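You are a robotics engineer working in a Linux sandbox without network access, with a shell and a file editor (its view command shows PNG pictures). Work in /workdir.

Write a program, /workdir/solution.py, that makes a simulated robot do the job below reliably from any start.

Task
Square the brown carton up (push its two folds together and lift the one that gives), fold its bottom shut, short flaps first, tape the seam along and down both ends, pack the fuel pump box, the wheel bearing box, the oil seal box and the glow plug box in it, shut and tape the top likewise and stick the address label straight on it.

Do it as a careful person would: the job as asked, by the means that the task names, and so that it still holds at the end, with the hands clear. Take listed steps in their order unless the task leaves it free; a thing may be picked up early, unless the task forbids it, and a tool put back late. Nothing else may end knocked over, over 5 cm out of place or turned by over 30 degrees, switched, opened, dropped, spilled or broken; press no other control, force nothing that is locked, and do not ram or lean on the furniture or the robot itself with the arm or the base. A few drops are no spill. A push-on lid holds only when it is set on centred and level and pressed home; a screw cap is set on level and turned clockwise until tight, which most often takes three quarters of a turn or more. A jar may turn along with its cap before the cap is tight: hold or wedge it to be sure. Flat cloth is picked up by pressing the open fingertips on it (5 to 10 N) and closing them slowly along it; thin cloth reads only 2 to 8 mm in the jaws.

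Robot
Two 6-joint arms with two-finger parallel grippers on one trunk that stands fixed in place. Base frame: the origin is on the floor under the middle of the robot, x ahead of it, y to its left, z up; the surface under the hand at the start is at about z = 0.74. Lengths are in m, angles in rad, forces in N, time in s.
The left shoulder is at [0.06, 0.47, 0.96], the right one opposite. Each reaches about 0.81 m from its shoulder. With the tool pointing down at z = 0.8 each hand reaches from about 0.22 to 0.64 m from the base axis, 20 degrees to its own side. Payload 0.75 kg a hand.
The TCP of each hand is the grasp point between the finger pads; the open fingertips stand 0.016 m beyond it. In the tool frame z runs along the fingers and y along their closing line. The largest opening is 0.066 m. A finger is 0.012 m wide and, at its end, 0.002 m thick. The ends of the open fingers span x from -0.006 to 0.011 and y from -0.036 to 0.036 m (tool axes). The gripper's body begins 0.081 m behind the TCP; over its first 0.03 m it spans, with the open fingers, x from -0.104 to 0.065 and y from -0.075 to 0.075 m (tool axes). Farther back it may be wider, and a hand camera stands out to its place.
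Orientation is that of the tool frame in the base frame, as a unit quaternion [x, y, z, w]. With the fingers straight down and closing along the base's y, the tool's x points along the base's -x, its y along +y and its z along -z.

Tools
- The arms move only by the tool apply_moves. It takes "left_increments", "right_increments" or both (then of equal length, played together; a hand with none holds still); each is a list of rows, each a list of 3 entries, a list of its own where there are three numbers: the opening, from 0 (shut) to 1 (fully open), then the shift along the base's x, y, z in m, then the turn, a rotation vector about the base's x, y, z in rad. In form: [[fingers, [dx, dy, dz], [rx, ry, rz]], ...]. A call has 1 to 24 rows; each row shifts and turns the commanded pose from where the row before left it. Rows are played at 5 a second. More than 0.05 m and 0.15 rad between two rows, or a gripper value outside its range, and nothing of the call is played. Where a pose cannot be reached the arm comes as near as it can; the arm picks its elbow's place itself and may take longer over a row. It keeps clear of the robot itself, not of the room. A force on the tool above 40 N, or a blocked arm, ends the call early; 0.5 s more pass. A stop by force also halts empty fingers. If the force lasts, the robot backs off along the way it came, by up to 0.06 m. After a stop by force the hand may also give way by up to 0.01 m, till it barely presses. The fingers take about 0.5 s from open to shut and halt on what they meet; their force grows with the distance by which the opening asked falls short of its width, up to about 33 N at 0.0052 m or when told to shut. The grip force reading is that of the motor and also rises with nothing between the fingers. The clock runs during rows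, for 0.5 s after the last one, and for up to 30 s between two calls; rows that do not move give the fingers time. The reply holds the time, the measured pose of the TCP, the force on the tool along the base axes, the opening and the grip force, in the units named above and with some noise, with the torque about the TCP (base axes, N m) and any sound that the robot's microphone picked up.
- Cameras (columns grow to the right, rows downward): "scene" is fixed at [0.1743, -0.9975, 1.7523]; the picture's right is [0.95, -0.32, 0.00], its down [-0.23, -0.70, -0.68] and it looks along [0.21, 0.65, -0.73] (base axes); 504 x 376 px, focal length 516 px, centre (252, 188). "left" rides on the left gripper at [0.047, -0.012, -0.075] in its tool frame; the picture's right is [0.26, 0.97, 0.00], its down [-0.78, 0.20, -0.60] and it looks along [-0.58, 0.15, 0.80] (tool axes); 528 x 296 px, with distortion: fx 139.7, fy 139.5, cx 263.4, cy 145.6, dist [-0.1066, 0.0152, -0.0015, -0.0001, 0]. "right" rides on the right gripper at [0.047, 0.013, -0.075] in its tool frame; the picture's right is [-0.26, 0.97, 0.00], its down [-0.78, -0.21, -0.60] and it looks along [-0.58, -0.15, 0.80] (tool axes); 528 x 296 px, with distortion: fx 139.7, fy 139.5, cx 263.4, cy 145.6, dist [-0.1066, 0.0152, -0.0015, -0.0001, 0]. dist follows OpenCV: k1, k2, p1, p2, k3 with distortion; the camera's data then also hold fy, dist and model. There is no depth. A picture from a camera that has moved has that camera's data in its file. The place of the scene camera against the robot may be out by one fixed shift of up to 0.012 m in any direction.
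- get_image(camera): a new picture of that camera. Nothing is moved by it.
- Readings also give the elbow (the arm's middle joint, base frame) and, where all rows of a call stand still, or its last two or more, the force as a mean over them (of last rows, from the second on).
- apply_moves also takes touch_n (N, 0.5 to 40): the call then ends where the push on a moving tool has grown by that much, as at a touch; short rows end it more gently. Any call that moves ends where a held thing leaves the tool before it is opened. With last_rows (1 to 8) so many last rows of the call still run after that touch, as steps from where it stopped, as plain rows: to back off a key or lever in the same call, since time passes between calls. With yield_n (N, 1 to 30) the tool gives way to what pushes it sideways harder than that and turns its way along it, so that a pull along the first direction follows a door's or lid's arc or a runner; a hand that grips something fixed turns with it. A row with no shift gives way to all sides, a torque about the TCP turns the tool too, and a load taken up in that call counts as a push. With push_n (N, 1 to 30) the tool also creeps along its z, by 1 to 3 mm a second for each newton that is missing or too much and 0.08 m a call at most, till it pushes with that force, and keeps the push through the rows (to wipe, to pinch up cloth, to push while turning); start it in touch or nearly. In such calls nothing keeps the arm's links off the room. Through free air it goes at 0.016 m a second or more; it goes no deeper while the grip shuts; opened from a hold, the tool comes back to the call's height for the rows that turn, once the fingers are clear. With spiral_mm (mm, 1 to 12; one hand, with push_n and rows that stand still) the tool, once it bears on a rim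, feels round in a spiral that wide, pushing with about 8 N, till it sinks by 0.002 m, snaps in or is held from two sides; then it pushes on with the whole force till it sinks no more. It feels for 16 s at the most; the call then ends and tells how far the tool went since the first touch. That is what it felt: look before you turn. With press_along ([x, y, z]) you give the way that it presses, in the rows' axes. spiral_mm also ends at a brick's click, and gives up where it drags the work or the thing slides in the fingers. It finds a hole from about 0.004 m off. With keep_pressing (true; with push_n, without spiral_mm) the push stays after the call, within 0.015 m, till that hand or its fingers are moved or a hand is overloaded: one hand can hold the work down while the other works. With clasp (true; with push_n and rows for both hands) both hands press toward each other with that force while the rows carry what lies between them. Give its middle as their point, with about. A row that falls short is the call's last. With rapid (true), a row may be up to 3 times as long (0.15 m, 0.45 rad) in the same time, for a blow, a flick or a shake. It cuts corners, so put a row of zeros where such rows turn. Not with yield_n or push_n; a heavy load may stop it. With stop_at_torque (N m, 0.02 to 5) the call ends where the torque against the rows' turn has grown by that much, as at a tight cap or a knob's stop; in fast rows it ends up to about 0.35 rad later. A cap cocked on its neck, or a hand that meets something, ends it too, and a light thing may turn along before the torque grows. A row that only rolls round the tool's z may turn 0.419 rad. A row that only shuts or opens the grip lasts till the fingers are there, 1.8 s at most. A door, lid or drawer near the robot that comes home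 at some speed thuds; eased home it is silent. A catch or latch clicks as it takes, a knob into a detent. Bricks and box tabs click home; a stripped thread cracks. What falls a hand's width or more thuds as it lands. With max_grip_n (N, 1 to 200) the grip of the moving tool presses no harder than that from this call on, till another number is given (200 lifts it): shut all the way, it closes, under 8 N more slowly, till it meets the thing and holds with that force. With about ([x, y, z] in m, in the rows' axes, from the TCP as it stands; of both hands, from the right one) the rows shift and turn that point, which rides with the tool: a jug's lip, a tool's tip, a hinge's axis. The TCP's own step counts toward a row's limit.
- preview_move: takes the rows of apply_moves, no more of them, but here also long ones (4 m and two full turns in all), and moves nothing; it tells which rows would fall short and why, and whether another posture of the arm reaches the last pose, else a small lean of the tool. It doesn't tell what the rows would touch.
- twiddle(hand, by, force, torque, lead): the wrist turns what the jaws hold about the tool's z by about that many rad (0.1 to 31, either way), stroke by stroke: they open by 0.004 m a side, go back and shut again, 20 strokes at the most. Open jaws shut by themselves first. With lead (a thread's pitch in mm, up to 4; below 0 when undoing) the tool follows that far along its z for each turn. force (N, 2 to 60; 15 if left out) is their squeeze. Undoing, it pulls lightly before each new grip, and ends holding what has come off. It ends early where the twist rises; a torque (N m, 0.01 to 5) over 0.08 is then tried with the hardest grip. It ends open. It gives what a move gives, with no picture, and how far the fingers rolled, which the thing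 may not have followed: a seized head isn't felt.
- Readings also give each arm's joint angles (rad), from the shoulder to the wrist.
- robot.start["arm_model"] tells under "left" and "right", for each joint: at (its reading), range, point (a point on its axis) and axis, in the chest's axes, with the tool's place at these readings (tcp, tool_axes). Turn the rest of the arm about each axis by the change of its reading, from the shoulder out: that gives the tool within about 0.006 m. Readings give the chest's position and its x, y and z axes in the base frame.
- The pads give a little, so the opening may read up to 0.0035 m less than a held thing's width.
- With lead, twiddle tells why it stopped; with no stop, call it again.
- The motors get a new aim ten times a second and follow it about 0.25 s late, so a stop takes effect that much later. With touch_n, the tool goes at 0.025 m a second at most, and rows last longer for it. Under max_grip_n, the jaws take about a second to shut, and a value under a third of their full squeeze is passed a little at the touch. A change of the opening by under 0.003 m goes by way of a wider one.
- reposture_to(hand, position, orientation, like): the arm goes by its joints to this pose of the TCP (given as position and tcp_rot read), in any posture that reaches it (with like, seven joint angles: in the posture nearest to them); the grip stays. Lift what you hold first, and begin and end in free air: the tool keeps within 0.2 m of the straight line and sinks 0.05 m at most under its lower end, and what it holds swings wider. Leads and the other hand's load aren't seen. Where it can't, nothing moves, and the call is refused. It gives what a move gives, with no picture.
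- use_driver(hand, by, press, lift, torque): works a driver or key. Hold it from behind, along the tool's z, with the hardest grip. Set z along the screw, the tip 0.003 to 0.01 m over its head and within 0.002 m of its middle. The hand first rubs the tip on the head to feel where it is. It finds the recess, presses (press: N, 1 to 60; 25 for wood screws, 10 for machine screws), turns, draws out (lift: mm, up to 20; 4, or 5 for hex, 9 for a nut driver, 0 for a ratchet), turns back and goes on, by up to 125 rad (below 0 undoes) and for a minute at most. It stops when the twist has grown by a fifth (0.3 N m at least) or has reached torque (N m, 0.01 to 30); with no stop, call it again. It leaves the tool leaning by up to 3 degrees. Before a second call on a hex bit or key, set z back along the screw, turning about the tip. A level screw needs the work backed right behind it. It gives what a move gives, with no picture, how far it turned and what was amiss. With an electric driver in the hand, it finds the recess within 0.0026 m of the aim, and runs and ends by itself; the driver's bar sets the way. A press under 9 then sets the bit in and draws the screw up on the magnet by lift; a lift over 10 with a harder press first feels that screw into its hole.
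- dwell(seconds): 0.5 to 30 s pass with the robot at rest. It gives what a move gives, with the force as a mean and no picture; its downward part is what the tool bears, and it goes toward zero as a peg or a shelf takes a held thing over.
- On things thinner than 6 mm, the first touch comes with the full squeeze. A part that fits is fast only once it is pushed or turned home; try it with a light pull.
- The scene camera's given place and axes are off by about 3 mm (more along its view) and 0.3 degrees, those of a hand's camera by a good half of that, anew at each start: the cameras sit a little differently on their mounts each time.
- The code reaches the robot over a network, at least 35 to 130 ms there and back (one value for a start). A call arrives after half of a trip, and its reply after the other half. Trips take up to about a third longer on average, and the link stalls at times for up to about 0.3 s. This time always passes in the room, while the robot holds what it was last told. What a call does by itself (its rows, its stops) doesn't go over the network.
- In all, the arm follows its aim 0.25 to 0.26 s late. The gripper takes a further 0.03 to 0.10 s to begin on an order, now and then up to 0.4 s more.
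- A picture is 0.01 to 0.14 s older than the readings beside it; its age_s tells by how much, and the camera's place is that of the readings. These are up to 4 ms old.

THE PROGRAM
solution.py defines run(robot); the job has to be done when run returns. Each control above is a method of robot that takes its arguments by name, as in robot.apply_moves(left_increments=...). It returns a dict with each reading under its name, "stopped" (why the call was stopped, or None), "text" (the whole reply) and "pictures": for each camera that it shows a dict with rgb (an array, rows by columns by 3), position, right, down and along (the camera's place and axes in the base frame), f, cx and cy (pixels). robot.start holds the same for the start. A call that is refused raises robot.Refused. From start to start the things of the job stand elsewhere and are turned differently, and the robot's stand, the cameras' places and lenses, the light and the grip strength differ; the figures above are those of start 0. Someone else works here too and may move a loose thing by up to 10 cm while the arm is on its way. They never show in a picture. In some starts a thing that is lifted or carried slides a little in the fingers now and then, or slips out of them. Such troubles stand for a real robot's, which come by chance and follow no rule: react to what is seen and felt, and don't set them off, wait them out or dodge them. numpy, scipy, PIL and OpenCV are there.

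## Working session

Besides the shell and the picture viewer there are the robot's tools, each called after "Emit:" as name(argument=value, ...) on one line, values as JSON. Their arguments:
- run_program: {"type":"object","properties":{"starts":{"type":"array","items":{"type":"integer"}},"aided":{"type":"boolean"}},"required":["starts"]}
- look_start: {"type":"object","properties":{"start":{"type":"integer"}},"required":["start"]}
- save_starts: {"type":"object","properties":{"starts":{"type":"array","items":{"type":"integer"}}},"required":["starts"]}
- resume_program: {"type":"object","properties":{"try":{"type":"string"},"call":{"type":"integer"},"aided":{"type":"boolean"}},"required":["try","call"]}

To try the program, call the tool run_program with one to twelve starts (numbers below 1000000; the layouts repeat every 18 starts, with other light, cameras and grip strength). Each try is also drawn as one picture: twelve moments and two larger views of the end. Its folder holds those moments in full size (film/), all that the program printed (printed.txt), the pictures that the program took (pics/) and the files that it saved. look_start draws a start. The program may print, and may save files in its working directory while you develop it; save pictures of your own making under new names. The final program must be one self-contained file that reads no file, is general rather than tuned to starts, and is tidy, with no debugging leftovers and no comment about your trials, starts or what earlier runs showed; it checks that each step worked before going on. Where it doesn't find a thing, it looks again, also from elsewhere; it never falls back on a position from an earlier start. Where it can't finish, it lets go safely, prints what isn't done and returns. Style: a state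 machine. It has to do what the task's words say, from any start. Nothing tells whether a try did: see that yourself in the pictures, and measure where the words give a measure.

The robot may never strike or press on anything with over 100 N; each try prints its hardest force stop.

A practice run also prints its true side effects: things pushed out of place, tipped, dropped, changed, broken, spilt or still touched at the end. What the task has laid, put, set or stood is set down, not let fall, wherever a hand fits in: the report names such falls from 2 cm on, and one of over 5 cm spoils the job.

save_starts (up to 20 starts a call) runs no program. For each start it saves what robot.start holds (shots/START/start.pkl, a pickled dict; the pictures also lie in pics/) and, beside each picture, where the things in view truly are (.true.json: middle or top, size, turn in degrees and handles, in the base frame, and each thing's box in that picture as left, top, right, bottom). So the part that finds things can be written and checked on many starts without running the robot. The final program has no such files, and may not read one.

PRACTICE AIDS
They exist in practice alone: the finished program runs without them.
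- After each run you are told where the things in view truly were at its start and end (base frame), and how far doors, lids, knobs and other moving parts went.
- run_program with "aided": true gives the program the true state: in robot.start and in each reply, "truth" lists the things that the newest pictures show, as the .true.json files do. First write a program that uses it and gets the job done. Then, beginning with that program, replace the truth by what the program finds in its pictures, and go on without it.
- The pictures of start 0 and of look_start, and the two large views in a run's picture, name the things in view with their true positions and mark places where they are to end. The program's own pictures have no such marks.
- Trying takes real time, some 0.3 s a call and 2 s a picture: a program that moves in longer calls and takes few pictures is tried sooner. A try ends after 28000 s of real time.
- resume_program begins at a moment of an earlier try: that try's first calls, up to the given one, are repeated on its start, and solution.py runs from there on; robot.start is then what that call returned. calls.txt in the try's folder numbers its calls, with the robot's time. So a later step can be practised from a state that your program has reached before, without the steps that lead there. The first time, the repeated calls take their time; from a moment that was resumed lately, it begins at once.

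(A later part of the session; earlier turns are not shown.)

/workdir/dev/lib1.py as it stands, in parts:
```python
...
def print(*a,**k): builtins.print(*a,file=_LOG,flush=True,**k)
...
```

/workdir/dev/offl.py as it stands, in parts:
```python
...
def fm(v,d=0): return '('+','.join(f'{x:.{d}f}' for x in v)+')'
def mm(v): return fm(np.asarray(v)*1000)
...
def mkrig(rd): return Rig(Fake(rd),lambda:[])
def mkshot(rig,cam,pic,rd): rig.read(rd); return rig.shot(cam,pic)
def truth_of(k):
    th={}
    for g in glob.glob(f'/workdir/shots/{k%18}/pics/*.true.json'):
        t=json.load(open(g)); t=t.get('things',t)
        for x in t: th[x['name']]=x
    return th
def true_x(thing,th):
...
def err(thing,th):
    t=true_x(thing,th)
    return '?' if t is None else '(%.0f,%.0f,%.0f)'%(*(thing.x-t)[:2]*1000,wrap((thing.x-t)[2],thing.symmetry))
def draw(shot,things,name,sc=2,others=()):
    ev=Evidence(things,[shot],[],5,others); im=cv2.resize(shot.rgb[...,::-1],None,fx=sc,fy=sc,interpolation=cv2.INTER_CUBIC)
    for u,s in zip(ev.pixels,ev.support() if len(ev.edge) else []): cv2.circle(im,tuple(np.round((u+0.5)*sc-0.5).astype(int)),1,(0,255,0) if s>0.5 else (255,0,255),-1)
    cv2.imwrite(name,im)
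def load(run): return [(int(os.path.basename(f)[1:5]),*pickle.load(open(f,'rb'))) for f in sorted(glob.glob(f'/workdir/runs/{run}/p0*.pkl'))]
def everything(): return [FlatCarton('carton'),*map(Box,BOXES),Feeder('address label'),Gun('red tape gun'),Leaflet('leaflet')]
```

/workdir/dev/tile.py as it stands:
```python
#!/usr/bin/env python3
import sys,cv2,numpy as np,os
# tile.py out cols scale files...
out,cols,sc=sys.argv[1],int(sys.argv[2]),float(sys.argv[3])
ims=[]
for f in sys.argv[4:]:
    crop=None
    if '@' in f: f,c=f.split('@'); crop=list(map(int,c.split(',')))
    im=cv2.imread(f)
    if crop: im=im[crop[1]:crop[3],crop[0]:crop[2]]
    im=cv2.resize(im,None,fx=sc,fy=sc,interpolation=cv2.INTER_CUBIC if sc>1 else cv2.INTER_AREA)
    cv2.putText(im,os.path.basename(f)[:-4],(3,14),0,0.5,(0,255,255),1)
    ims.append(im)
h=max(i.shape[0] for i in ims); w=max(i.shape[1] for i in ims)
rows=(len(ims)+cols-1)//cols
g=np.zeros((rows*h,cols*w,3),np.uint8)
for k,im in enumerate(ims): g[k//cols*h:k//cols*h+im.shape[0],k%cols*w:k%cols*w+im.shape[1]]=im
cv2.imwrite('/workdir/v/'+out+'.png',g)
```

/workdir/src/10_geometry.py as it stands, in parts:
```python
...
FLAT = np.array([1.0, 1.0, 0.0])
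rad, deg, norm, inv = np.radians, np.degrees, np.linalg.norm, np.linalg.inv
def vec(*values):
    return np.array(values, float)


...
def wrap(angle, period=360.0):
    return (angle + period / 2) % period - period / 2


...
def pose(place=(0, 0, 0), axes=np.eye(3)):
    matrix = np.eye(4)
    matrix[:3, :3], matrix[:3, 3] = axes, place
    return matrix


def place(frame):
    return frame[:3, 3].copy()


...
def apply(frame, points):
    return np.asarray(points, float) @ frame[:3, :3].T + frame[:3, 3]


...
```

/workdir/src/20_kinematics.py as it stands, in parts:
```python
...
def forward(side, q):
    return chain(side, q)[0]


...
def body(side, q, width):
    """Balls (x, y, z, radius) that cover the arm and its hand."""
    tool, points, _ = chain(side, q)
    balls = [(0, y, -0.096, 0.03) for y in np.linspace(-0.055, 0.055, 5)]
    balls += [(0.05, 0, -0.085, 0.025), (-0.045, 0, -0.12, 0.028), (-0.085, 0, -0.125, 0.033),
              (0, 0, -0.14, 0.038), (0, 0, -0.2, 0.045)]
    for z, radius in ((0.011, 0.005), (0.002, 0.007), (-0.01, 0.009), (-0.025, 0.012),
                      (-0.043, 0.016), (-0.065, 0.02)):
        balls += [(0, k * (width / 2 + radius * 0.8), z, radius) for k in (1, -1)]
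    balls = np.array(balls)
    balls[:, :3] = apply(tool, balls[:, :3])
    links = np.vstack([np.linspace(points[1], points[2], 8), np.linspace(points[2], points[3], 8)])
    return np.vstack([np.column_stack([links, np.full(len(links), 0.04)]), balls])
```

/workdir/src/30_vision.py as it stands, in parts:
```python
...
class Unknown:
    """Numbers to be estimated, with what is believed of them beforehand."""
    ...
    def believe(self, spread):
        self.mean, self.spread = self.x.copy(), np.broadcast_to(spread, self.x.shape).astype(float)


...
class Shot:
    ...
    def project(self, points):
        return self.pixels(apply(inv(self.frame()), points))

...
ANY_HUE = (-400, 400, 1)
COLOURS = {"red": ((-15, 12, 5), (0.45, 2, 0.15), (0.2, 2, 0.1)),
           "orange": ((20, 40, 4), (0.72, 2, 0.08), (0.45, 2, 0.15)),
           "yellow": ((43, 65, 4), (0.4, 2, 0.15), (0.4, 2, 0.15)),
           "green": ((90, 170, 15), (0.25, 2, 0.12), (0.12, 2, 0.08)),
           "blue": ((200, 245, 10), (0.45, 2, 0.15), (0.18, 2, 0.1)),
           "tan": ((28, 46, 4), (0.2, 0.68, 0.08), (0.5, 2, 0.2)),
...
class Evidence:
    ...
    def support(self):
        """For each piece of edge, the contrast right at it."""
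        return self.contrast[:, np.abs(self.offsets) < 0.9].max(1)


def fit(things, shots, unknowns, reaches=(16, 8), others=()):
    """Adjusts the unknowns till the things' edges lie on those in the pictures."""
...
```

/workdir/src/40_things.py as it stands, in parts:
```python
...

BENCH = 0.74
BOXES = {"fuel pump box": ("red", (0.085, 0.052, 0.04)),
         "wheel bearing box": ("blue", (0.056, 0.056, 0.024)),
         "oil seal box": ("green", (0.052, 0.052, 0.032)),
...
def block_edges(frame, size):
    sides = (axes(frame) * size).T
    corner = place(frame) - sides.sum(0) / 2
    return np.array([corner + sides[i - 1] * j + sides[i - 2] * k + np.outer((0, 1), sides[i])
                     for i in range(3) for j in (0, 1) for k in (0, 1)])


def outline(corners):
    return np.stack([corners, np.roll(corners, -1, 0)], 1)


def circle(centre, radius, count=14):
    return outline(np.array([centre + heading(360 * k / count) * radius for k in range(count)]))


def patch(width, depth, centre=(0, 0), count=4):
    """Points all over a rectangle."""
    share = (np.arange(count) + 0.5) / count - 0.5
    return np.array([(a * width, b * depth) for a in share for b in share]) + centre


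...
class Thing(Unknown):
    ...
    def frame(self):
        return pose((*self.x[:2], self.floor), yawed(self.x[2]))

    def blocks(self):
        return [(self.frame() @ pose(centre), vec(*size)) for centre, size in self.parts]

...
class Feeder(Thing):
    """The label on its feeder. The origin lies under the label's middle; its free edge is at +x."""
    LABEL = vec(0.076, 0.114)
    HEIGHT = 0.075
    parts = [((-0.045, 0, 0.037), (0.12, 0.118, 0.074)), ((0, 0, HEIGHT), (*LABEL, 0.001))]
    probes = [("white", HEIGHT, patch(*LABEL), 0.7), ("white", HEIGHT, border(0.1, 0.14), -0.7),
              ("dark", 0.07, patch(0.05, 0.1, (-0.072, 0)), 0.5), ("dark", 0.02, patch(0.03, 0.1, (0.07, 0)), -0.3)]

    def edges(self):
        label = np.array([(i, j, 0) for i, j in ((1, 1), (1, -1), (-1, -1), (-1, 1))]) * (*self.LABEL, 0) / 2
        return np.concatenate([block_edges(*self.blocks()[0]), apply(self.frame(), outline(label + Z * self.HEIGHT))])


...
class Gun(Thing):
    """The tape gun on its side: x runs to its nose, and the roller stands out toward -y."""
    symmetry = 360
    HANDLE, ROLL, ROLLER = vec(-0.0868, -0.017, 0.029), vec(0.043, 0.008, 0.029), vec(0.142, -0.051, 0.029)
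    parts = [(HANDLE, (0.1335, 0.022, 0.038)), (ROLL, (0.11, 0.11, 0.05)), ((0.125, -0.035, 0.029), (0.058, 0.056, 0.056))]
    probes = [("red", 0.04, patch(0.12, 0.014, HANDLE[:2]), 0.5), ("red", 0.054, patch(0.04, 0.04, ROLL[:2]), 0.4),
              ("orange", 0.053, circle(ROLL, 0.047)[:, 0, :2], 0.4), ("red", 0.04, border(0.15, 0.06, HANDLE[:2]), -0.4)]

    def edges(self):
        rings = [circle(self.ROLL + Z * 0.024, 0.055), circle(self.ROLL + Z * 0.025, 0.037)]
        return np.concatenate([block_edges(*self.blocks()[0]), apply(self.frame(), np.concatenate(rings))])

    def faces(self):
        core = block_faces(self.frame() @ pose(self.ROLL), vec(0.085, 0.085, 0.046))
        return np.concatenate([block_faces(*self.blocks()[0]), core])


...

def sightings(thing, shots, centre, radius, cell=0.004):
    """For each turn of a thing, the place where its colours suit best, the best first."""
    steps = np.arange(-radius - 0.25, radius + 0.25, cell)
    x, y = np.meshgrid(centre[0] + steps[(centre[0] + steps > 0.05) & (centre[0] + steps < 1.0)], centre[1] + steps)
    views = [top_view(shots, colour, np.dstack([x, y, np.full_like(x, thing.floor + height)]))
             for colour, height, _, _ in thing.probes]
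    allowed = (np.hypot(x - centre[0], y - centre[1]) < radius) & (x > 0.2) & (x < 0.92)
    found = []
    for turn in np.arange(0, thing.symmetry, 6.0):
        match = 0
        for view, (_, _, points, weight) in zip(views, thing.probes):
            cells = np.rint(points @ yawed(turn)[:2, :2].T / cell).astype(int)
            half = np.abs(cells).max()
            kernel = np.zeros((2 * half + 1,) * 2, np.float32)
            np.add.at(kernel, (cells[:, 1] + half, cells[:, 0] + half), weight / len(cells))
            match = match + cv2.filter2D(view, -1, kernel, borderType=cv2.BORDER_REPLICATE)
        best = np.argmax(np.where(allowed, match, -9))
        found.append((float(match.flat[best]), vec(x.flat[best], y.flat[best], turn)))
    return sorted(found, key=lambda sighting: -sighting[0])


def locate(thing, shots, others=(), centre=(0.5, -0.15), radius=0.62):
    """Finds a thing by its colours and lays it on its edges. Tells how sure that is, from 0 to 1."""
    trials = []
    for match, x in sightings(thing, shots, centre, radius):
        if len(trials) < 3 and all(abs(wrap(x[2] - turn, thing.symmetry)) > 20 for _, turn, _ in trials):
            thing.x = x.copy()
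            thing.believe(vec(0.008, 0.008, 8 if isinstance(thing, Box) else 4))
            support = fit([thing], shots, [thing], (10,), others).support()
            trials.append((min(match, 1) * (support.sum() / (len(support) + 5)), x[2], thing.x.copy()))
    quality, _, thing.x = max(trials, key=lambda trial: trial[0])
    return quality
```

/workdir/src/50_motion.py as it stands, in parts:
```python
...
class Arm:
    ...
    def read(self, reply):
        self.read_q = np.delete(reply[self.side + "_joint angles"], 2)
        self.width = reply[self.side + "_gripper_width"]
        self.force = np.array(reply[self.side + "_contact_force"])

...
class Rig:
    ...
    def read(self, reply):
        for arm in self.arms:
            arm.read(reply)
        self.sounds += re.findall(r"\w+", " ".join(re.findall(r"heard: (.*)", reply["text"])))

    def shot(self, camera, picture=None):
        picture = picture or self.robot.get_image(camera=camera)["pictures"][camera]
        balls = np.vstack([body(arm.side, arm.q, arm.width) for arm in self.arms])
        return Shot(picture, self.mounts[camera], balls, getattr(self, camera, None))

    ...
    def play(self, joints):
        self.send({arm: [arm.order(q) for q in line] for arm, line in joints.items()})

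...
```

View /workdir/v/a.png

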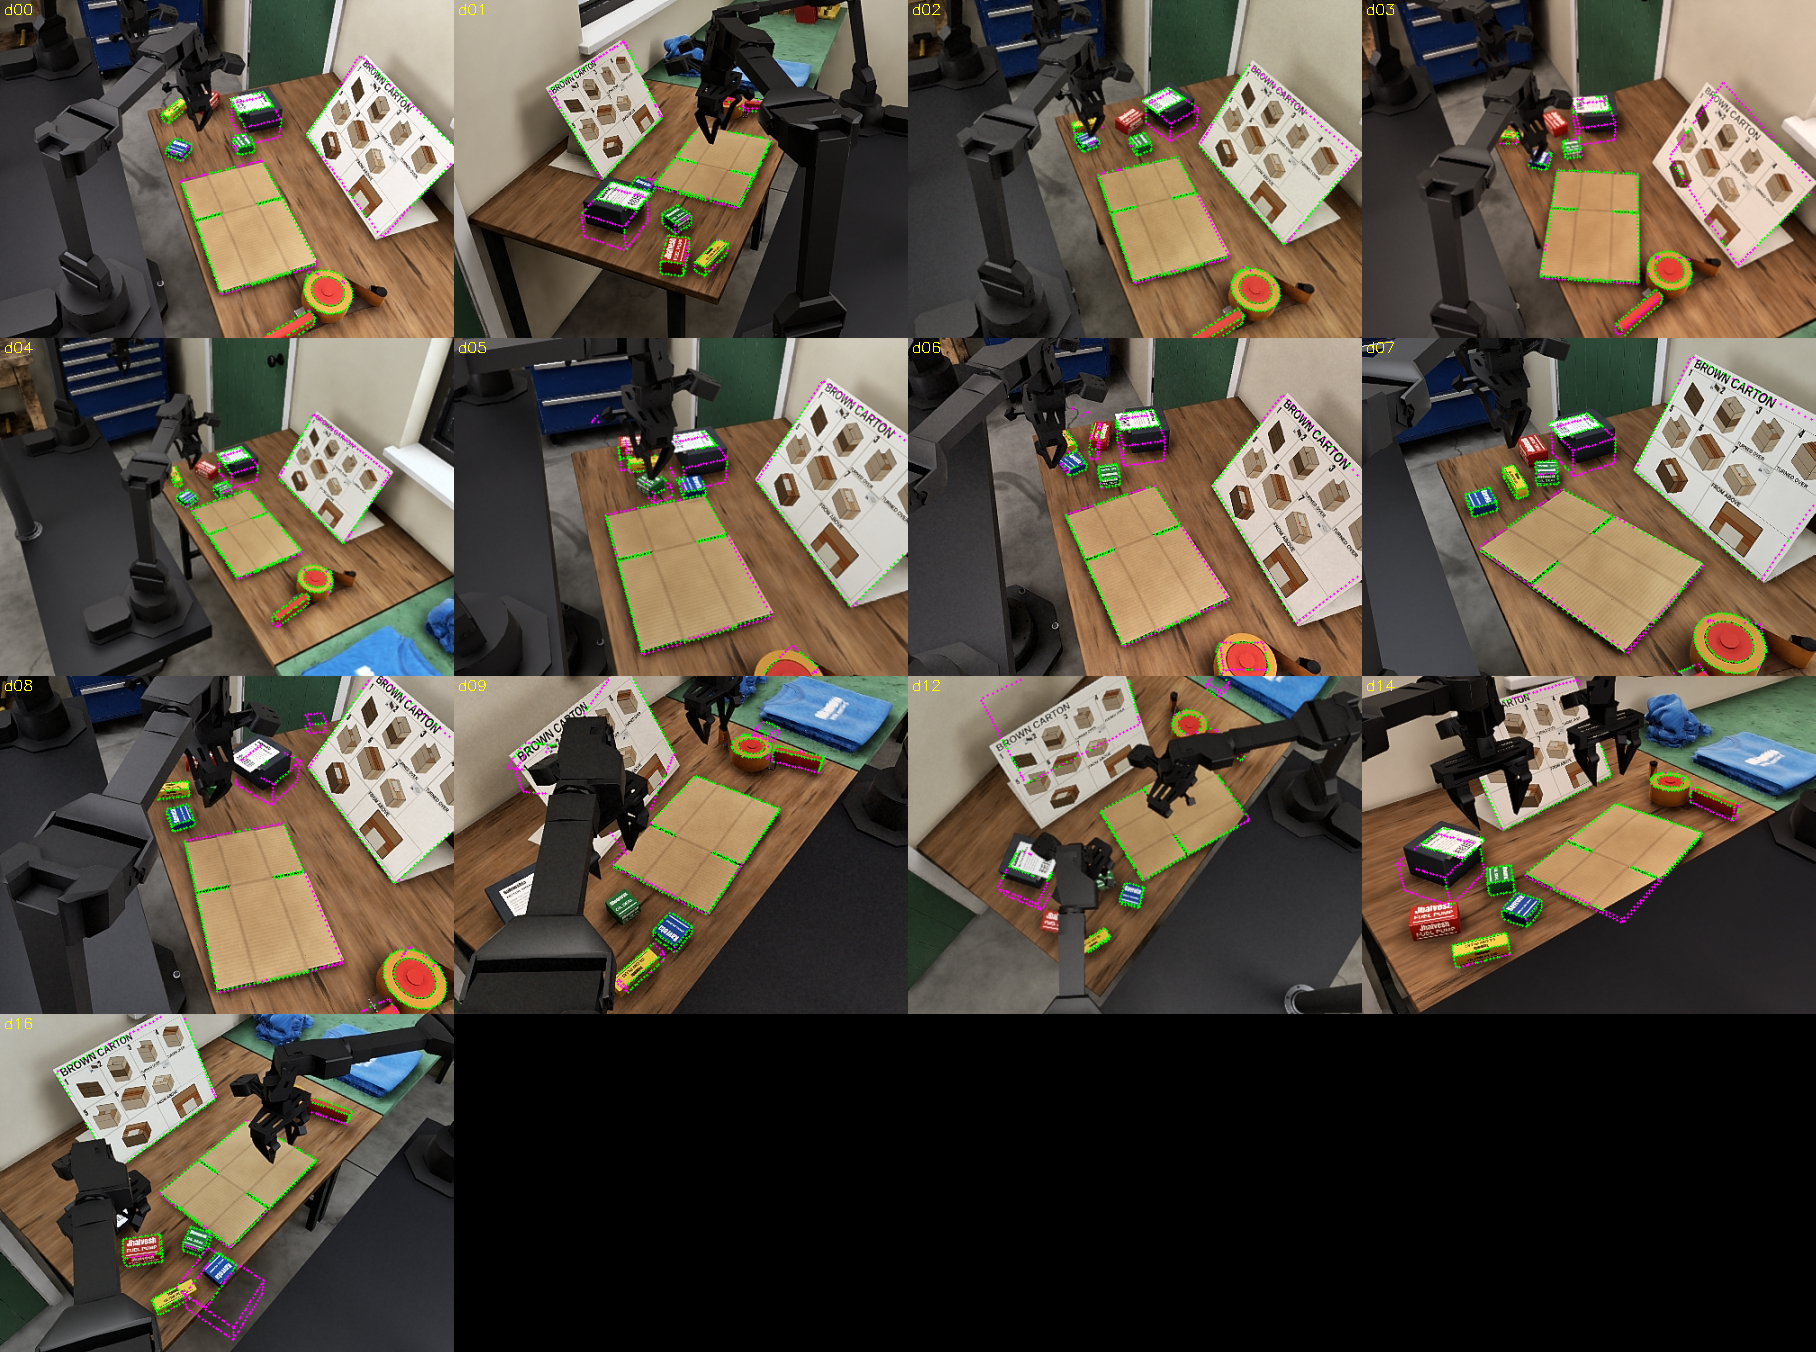

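```bash
cd /workdir; cat > /tmp/t4.py <<'E'
exec(open('/workdir/dev/offl.py').read())
def crop(sh,P,name,r=50,sc=4):
    u=sh.project(np.array(P)).astype(int); im=cv2.copyMakeBorder(sh.rgb[...,::-1],200,200,200,200,0)[u[1]+200-r:u[1]+200+r,u[0]+200-r:u[0]+200+r]
    im=(255*(im/255.)**0.6).astype(np.uint8); cv2.imwrite(name,cv2.resize(im,(380,380),interpolation=cv2.INTER_CUBIC))
for k in (0,1,7,14,15,6,17,13):
    st=pickle.load(open(f'/workdir/shots/{k}/start.pkl','rb')); rig=mkrig(st); th=truth_of(k)
    sh=rig.shot('scene',st['pictures']['scene']); crop(sh,np.array(th['address label']['centre'])-Z*0.02,f'/tmp/f{k:02d}.png',55)
    print(k,[(n,x['centre'],x['size'],x['yaw']) for n,x in th.items() if 'label' in n or 'feed' in n])
E
python3 /tmp/t4.py;  python3 dev/tile.py a 4 1 /tmp/f[01]?.png
```

```text
0 [('address label', [0.61, 0.083, 0.815], [0.076, 0.114, 0.0], -90.0)]
1 [('address label', [0.56, 0.133, 0.815], [0.076, 0.114, 0.0], -90.0)]
7 [('address label', [0.589, 0.177, 0.815], [0.076, 0.114, 0.0], -89.0)]
14 [('address label', [0.553, 0.129, 0.815], [0.076, 0.114, 0.0], -65.0), ('label feeder', [0.576, 0.139, 0.777], [0.12, 0.118, 0.075], -65.0)]
15 [('address label', [0.584, 0.118, 0.815], [0.076, 0.114, 0.0], -98.0), ('label feeder', [0.61, 0.114, 0.777], [0.12, 0.118, 0.075], -98.0)]
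6 [('address label', [0.6, 0.175, 0.815], [0.076, 0.114, 0.0], -97.0), ('label feeder', [0.625, 0.172, 0.777], [0.12, 0.118, 0.075], -97.0)]
17 [('address label', [0.587, 0.053, 0.815], [0.076, 0.114, 0.0], -79.0), ('label feeder', [0.612, 0.058, 0.777], [0.12, 0.118, 0.075], -79.0)]
13 [('address label', [0.61, 0.133, 0.815], [0.076, 0.114, 0.0], -90.0)]
```

View /workdir/v/a.png

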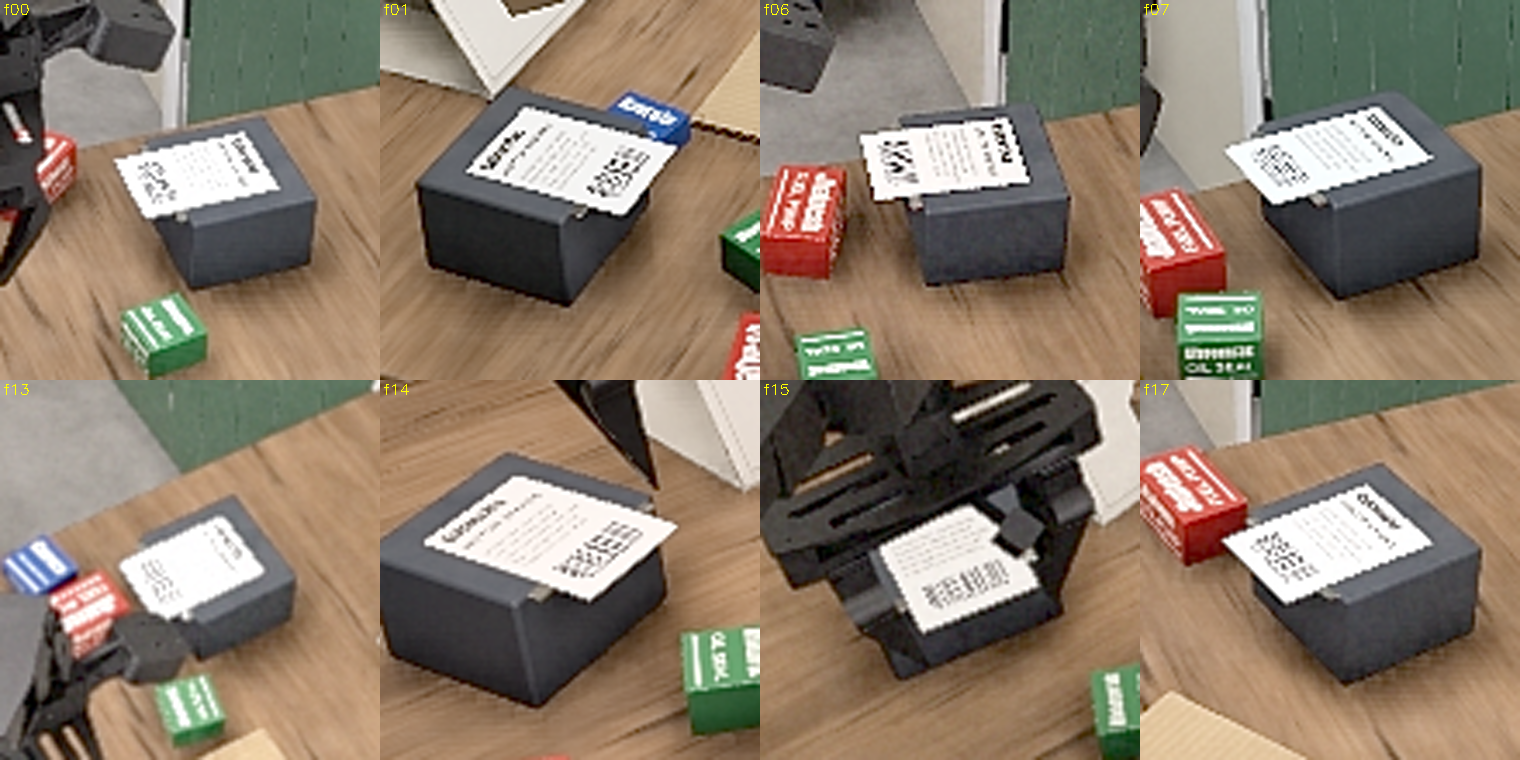

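```bash
cd /workdir/src
python3 - <<'E'
s=open('40_things.py').read()
s=s.replace("its free edge is at +x.","its free edge is at -y.")
s=s.replace("parts = [((-0.045, 0, 0.037), (0.12, 0.118, 0.074))","parts = [((0, 0.027, 0.037), (0.118, 0.112, 0.074))")
s=s.replace('''("dark", 0.07, patch(0.05, 0.1, (-0.072, 0)), 0.5), ("dark", 0.02, patch(0.03, 0.1, (0.07, 0)), -0.3)]''','''("dark", 0.07, patch(0.11, 0.016, (0, 0.07)), 0.4), ("dark", 0.03, patch(0.1, 0.1, (0, 0.027)), 0.2),
              ("dark", 0.06, patch(0.11, 0.016, (0, -0.075)), -0.3)]''')
s=s.replace("def sightings(thing, shots, centre, radius, cell=0.004):","def sightings(thing, shots, others, centre, radius, cell=0.004):")
s=s.replace('''    found = []
    for turn''','''    for frame, size in (block for other in others if other.floor == thing.floor for block in other.blocks()):
        local = apply(inv(frame), np.dstack([x, y, x]))
        allowed &= (np.abs(local[..., :2]) > size[:2] / 2).any(2)
    found = []
    for turn''')
s=s.replace("sightings(thing, shots, centre, radius):","sightings(thing, shots, others, centre, radius):")
s=s.replace('''    symmetry = 360
    HANDLE''','''    HANDLE''')
s+='''def calibrate(rig, things, shots):
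    """Finds the things, and with them the errors of the joints' readings and of the cameras' mounts."""
    carton, scene = things[0], [shot for shot in shots if not shot.side]
    hands = [shot for shot in shots if shot.side]
    carton.found = locate(carton, scene) > SURE or locate(carton, hands) > SURE
    if not carton.found:
        return
    carton.believe(vec(0.012, 0.012, 1))
    for arm in rig.arms:
        fit([carton], [shot for shot in hands if shot.side == arm.side], [carton, arm.offsets], (26, 12))
    plays, offsets = [shot.play for shot in hands], [arm.offsets for arm in rig.arms]
    fit([carton], hands, [carton, *offsets], (14,))
    fit([carton], scene, [rig.mounts["scene"]], (14,))
    for thing in things[1:]:
        thing.found = locate(thing, shots, [other for other in things if other.found and other is not thing]) > SURE
    known = [thing for thing in things if thing.found]
    for thing in known:
        thing.believe(vec(0.02, 0.02, 5))
    fit(known, shots, [*known, *offsets], (8,))
    for _ in range(3):
        evidence = fit(known, shots, [*known, *offsets, *plays, *rig.mounts.values()], ())
    return evidence


'''
s=s.replace("BENCH = 0.74\n","BENCH = 0.74\nSURE = 0.22\n")
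open('40_things.py','w').write(s)
E
cd /workdir; sed -i "s/def everything.*/def everything(): return [FlatCarton('carton'),Gun('red tape gun'),Leaflet('leaflet'),Feeder('address label'),*map(Box,BOXES)]/" dev/offl.py
cat > /tmp/t5.py <<'E'
exec(open('/workdir/dev/offl.py').read())
_loc=locate
def locate(t,*a,**k):
    q=_loc(t,*a,**k); t.q=q; return q
for run in sys.argv[1:]:
    F=load(run); k=int(run.split('start')[1]); th=truth_of(k)
    for f in F: th.update({t['name']:t for t in f[3]})
    rig=mkrig(F[0][4]); t0=time.time(); shots=[mkshot(rig,c,p,rd) for n,c,p,_,rd in F]; T=everything()
    ev=calibrate(rig,T,shots)
    print(run,f'{time.time()-t0:.0f}s',' '.join(f'{t.name[:4]} {t.q:.2f}{err(t,th)}' for t in T))
    print('  ',[fm(deg(a.offsets.x),1) for a in rig.arms],[mm(m.x[:3])+fm(deg(m.x[3:]),1) for m in rig.mounts.values()])
    print('   sup',fm([ev.support()[ev.shot==i].mean() for i in range(len(shots))],2))
    print('   play mm',fm([norm(place(forward(s.side,s.q+s.offsets.x+s.play.x))-place(forward(s.side,s.q+s.offsets.x)))*1000 for s in shots if s.side],1))
    for i,s in enumerate(shots): draw(s,T,f'/tmp/c{k}_{i:02d}.png',2)
E
python3 /tmp/t5.py 053_start0 050_start1 050_start4 050_start14;  python3 dev/tile.py a 3 0.6 /tmp/c0_0[0-35-9].png /tmp/c0_1[0-2].png
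```

```text
053_start0 16s cart 0.43(7,-2,-0) red  0.37(3,-4,2) leaf 0.45? addr 0.39(9,2,0) fuel 0.44(7,1,0) whee 0.42(7,2,-1) oil  0.50(7,1,-1) glow 0.54(7,1,-0)
   ['(-0.1,-0.5,0.4,-0.0,-2.0,-0.6)', '(1.0,1.4,-1.8,-3.1,-0.4,1.7)'] ['(-2,8,5)(0.3,0.3,-0.3)', '(1,-0,1)(-0.1,-0.0,-0.0)', '(1,2,-0)(-0.1,0.0,0.0)']
   sup (0.60,0.56,0.54,0.52,0.54,0.55,0.57,0.60,0.63,0.63,0.63,0.64,0.64,0.63,0.62)
   play mm (1.0,0.4,0.7,0.8,0.9,0.6,0.9,0.7,1.3,0.4,1.9,1.7,2.0)
050_start1 23s cart 0.47(-1,-4,0) red  0.35(-5,-5,5) leaf 0.50? addr 0.39(-0,-1,180) fuel 0.28(34,-786,-8) whee 0.45(1,-1,-0) oil  0.49(1,0,-1) glow 0.34(1,1,-0)
   ['(1.8,0.4,-0.3,-3.9,-0.9,-0.3)', '(0.1,-0.9,0.8,-0.4,-0.8,-2.3)'] ['(-6,7,4)(-0.0,0.3,0.5)', '(1,-1,-1)(-0.0,-0.1,-0.1)', '(2,1,2)(0.0,0.1,0.0)']
   sup (0.61,0.56,0.53,0.54,0.51,0.52,0.51,0.53,0.56,0.55,0.50,0.52,0.61,0.55,0.62,0.56,0.57,0.57,0.55,0.58,0.56,0.57,0.51)
   play mm (0.7,0.5,1.0,0.8,1.9,2.2,3.6,1.9,3.2,2.5,0.5,1.0,1.2,1.4,0.4,1.5,1.0,0.9,0.9,0.6,1.0,0.5)
050_start4 21s cart 0.47(-0,-9,1) red  0.27(-2,-8,3) leaf 0.54? addr 0.39(-3,-5,179) fuel 0.39(-1,-6,-1) whee 0.46(-1,-6,-0) oil  0.50(-1,-6,1) glow 0.55(-1,-5,0)
   ['(-1.0,0.3,-1.1,3.9,1.5,-1.3)', '(-0.1,-1.3,1.5,-1.1,0.1,0.3)'] ['(6,10,-3)(-0.3,-0.1,-0.5)', '(-1,1,1)(-0.3,0.1,0.1)', '(-1,0,-4)(-0.0,0.0,0.0)']
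   sup (0.57,0.59,0.60,0.61,0.59,0.56,0.54,0.54,0.61,0.57,0.54,0.54,0.64,0.63,0.65,0.58,0.60,0.59,0.58,0.59,0.57,0.61,0.58)
   play mm (0.7,0.8,1.0,0.4,1.5,1.9,4.8,3.0,1.3,1.3,0.6,1.0,2.2,1.4,1.6,0.3,0.8,1.4,0.7,1.1,1.8,0.9)
050_start14 22s cart 0.40(4,-5,-0) red  0.40(-4,1,-3) leaf 0.56? addr 0.40(29,8,179) fuel 0.27(-81,-751,32) whee 0.49(4,-1,-0) oil  0.51(6,-2,-1) glow 0.45(6,-1,0)
   ['(-0.4,-0.6,0.5,1.8,-1.8,-0.2)', '(0.2,-0.5,0.2,-1.9,-0.1,1.6)'] ['(1,-2,-1)(-0.3,0.4,0.4)', '(0,0,-1)(-0.2,0.1,0.1)', '(2,-0,-1)(-0.0,0.1,0.0)']
   sup (0.57,0.59,0.57,0.59,0.59,0.53,0.54,0.53,0.63,0.60,0.56,0.56,0.55,0.53,0.56,0.55,0.55,0.54,0.54,0.55,0.53,0.55,0.50)
   play mm (0.5,0.4,0.5,1.1,0.5,0.7,1.0,1.1,1.3,0.5,0.5,0.5,1.0,0.5,0.6,0.9,0.8,0.7,1.2,0.6,0.9,0.5)
```

View /workdir/v/a.png

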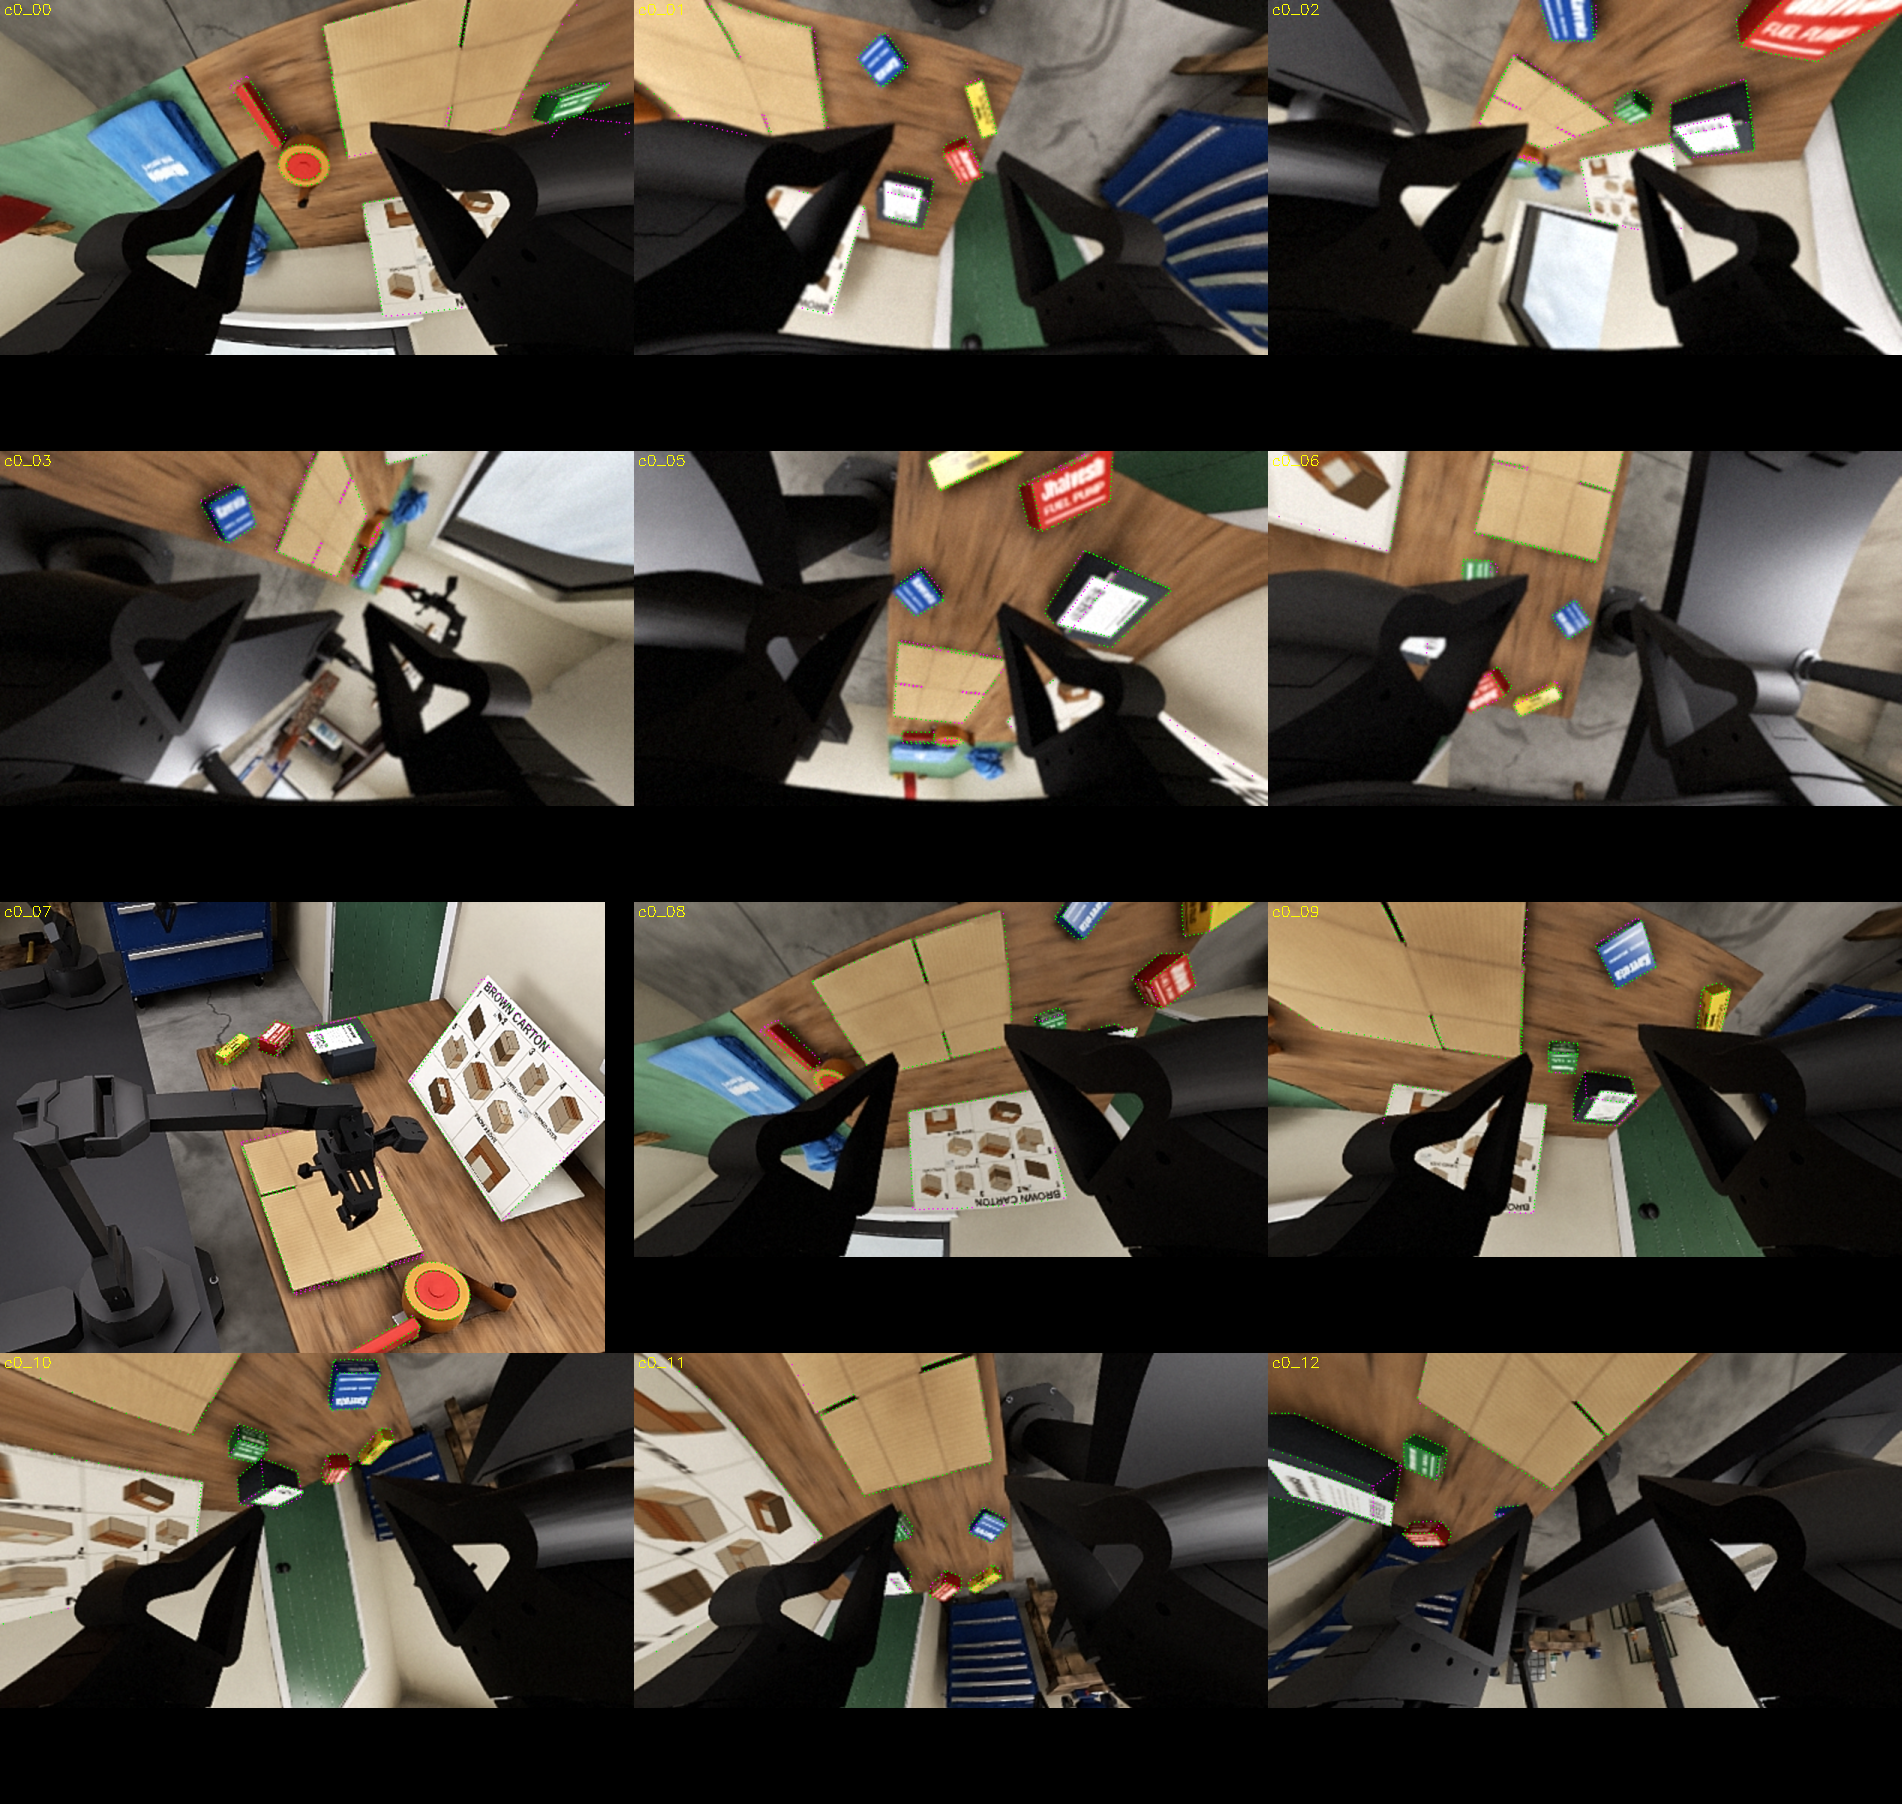

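```bash
cd /workdir/src
python3 - <<'E'
s=open('40_things.py').read()
s=s.replace("thing.symmetry)) > 20 for","thing.symmetry)) > thing.symmetry / 4.5 for")
s=s.replace("trials.append((min(match, 1) * (support.sum() / (len(support) + 5)), x[2]","trials.append((np.clip(match, 0, 1) ** 0.5 * support.sum() / (len(support) + 5), x[2]")
s=s.replace("> size[:2] / 2).any(2)","> size[:2] / 2 + min(thing.parts[0][1][:2]) * 0.4).any(2)")
s=s.replace("return np.concatenate([block_edges(*self.blocks()[0]), apply(self.frame(), outline(label + Z * self.HEIGHT))])","casing = np.delete(block_edges(*self.blocks()[0]), 2, 0)\n        return np.concatenate([casing, apply(self.frame(), outline(label + Z * self.HEIGHT))])")
s=s.replace("SURE = 0.22","SURE = 0.3")
open('40_things.py','w').write(s)
s=open('30_vision.py').read()
s=s.replace('"red": ((-15, 12, 5), (0.45, 2, 0.15)','"red": ((-15, 12, 5), (0.33, 2, 0.15)').replace('"blue": ((200, 245, 10), (0.45, 2, 0.15)','"blue": ((200, 245, 10), (0.38, 2, 0.15)').replace('"yellow": ((43, 65, 4)','"yellow": ((42, 65, 5)')
open('30_vision.py','w').write(s)
s=open('20_kinematics.py').read()
s=s.replace("(0, 0, -0.14, 0.038), (0, 0, -0.2, 0.045)]","(0, 0, -0.14, 0.038), (0, 0, -0.2, 0.045)]\n    balls += [(k * 0.014, j * (width / 2 + 0.022), -0.07, 0.016) for k in (1, -1) for j in (1, -1)]")
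open('20_kinematics.py','w').write(s)
E
cd /workdir; cat > /tmp/t6.py <<'E'
exec(open('/workdir/dev/offl.py').read())
class Ext(Unknown):
    def __init__(s,t,d,sp,f): s.t=t; s.f=f; Unknown.__init__(s,np.r_[t.x,d],np.r_[0.0007,0.0007,0.3,sp]); s.name=t.name
    def edges(s): s.t.x=s.x[:3].copy(); return apply(s.t.frame(),s.f(*s.x[3:]))
    def faces(s): s.t.x=s.x[:3].copy(); return s.t.faces()
def blk(x0,x1,y0,y1,z0,z1): return block_edges(pose(((x0+x1)/2,(y0+y1)/2,(z0+z1)/2)),vec(x1-x0,y1-y0,z1-z0))
def flat(x0,x1,w,z0,z1,s0,s1):
    top=outline(np.array([(x0,-w,z0),(x1,-w,z1),(x1,w,z1),(x0,w,z0)])); bot=top*FLAT
    return np.concatenate([top,bot,[[(x,k*0.052,(z0+z1)/2),(x,k*0.123,(z0+z1)/2)] for x in (s0,s1) for k in(1,-1)]])
def gun(x0,x1,y0,y1,z0,z1,rx,ry,rz,r1,r2): return np.concatenate([blk(x0,x1,y0,y1,z0,z1),circle(vec(rx,ry,rz),r1),circle(vec(rx,ry,rz),r2)])
def leaf(w,y1,z1): return outline(np.array([(-w,-0.0965,0),(w,-0.0965,0),(w,y1,z1),(-w,y1,z1)]))
def feed(w,y0,y1,z): return np.concatenate([np.delete(blk(-w,w,y0,y1,0,z),2,0),outline(np.array([(.038,.057,.075),(.038,-.057,.075),(-.038,-.057,.075),(-.038,.057,.075)]))])
for run in sys.argv[1:]:
    F=load(run); k=int(run.split('start')[1]); th=truth_of(k)
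    for f in F: th.update({t['name']:t for t in f[3]})
    rig=mkrig(F[0][4]); t0=time.time(); shots=[mkshot(rig,c,p,rd) for n,c,p,_,rd in F]; T=everything()
    ev=calibrate(rig,T,shots); print(run,' '.join(f'{t.name[:4]} {t.found}{err(t,th)}' for t in T))
    Ex=[Ext(T[0],[-.187,.187,.1255,.009,.009,-.0385,-.0325],[.004]*7,flat),Ext(T[1],[-.15,-.02,-.028,-.006,.01,.048,.043,.008,.053,.055,.037],[.004]*11,gun),Ext(T[2],[.21,.0375,.265],[.01]*3,leaf),Ext(T[3],[.059,-.029,.083,.074],[.004]*4,feed)]
    Ex[2].spread[:3]=(.02,.02,3); A=Ex+T[4:]
    for t in A:
        x=true_x(getattr(t,'t',t),th)
        if x is not None:
            t.mean[:2]=x[:2]; t.mean[2]=t.x[2]+wrap(x[2]-t.x[2],90); t.spread[:3]=(.0003,.0003,.3)
    U=[*A,*[a.offsets for a in rig.arms],*[s.play for s in shots if s.side],*rig.mounts.values()]
    for i in range(5): ev=fit(A,shots,U,())
    for e in Ex: print('   ',e.name,fm(e.x[3:]*1000,1))
    print('  ',[fm(deg(a.offsets.x),1) for a in rig.arms],[mm(m.x[:3])+fm(deg(m.x[3:]),1) for m in rig.mounts.values()],' '.join(err(t,th) for t in T))
    print('   play',fm(deg(np.std([s.play.x for s in shots if s.side],0)),2),fm([norm(place(forward(s.side,s.q+s.offsets.x+s.play.x))-place(forward(s.side,s.q+s.offsets.x)))*1000 for s in shots if s.side],1))
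    pickle.dump([(s.side,s.q,s.play.x,s.offsets.x) for s in shots if s.side],open(f'/tmp/play{k}.pkl','wb'))
E
(python3 /tmp/t6.py 053_start0 050_start1 > /tmp/o1 & python3 /tmp/t6.py 050_start4 050_start14 >/tmp/o2; wait); cat /tmp/o1 /tmp/o2
```

```text
053_start0 cart True(6,-1,-0) red  True(2,-3,2) leaf True? addr True(8,2,0) fuel True(6,2,0) whee True(6,2,-1) oil  True(7,1,-1) glow True(6,1,-0)
    carton (-183.9,185.1,125.8,6.2,13.4,-38.0,-31.6)
    red tape gun (-150.1,-22.1,-28.6,-8.4,14.1,45.1,37.7,9.2,52.8,55.1,37.9)
    leaflet (211.3,55.1,263.6)
    address label (60.0,-22.7,82.8,72.7)
   ['(0.4,-0.5,0.5,0.2,-2.0,-0.0)', '(1.4,0.4,-0.3,-3.0,-0.8,2.0)'] ['(0,-1,8)(-0.1,-0.1,0.3)', '(1,1,-1)(-0.1,0.0,0.0)', '(1,0,0)(-0.2,0.1,0.0)'] (0,-0,0) (-0,-0,0) ? (-0,0,0) (0,0,0) (0,0,-0) (0,-0,-0) (0,-0,-0)
   play (0.04,0.05,0.05,0.16,0.20,0.09) (1.4,1.3,0.9,1.7,0.5,0.7,1.1,0.5,1.4,1.4,1.4,1.4,0.9)
050_start1 cart True(-0,-4,-0) red  True(-5,-7,5) leaf True? addr True(6,-1,-1) fuel True(3,1,-0) whee True(3,-3,-1) oil  True(2,-1,-1) glow True(2,1,-1)
    carton (-183.4,179.1,125.8,6.8,15.2,-37.8,-31.7)
    red tape gun (-147.8,-22.0,-19.6,-16.2,10.0,49.1,38.8,8.0,51.8,56.7,38.9)
    leaflet (212.1,54.8,260.0)
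    address label (59.3,-24.9,83.3,71.3)
   ['(1.7,0.4,-0.3,-3.8,-0.9,-0.1)', '(0.2,-0.0,0.1,-0.5,-0.7,-2.3)'] ['(-7,3,1)(-0.2,0.3,-0.1)', '(-0,-1,-0)(0.0,0.0,0.0)', '(2,2,2)(0.0,0.1,0.0)'] (0,0,0) (-0,-0,0) ? (-1,0,-0) (0,0,0) (-0,-0,-0) (0,-0,-0) (0,0,-0)
   play (0.08,0.05,0.07,0.21,0.22,0.18) (0.4,0.5,0.6,0.9,1.9,2.3,3.5,1.6,2.9,2.0,0.3,0.6,0.5,0.6,0.4,1.0,0.8,1.0,0.2,1.4,0.6,1.0)
050_start4 cart True(-0,-9,1) red  True(-2,-9,3) leaf True? addr True(-3,-5,179) fuel True(8,16,90) whee True(-1,-6,-0) oil  True(-1,-6,1) glow True(-1,-6,0)
    carton (-183.3,182.6,126.4,6.4,9.6,-37.0,-30.9)
    red tape gun (-153.1,-23.7,-23.8,-11.0,7.5,44.7,38.1,12.0,47.4,55.3,40.6)
    leaflet (209.8,57.6,260.4)
    address label (60.8,-31.7,74.5,70.3)
   ['(-1.4,0.2,-0.9,3.6,1.7,-1.6)', '(0.1,-0.3,0.3,-0.9,0.1,0.6)'] ['(2,6,10)(-0.3,-0.1,0.1)', '(-1,1,0)(-0.2,0.1,0.1)', '(-1,0,-4)(-0.1,0.0,0.1)'] (0,-0,0) (-0,0,-0) ? (-0,-0,180) (-0,1,90) (0,-0,-0) (-0,-0,0) (0,-0,0)
   play (0.08,0.05,0.09,0.23,0.20,0.16) (0.9,1.0,0.7,0.5,1.3,2.0,4.3,3.5,1.5,1.2,0.5,0.3,0.5,0.5,0.8,0.3,0.4,1.7,0.6,0.7,1.0,0.4)
050_start14 cart True(3,-6,-0) red  True(-5,-1,-3) leaf True? addr True(2,-5,179) fuel True(5,-2,-0) whee True(4,-2,-0) oil  True(4,-4,-1) glow True(5,-2,0)
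    carton (-183.0,178.3,125.3,7.1,15.8,-36.9,-30.9)
    red tape gun (-150.6,-23.2,-28.0,-6.5,14.8,41.3,37.2,9.1,52.4,55.8,37.5)
    leaflet (211.0,53.8,262.9)
    address label (59.2,-38.6,85.4,72.4)
   ['(-0.3,-1.1,1.1,2.2,-1.8,0.2)', '(0.7,0.1,-0.2,-1.7,0.1,1.7)'] ['(5,-0,0)(-0.4,0.2,0.1)', '(-0,1,-2)(-0.1,0.1,0.1)', '(1,1,-1)(0.0,0.1,0.0)'] (-0,-0,0) (-0,-0,0) ? (-1,-0,180) (-0,0,0) (-0,0,0) (0,-0,-0) (0,-0,0)
   play (0.06,0.06,0.06,0.08,0.13,0.07) (0.8,1.3,1.5,0.9,0.3,0.5,1.2,1.3,1.2,1.3,1.1,0.3,0.1,0.2,0.4,0.6,0.4,0.8,0.3,0.6,0.9,0.6)
```

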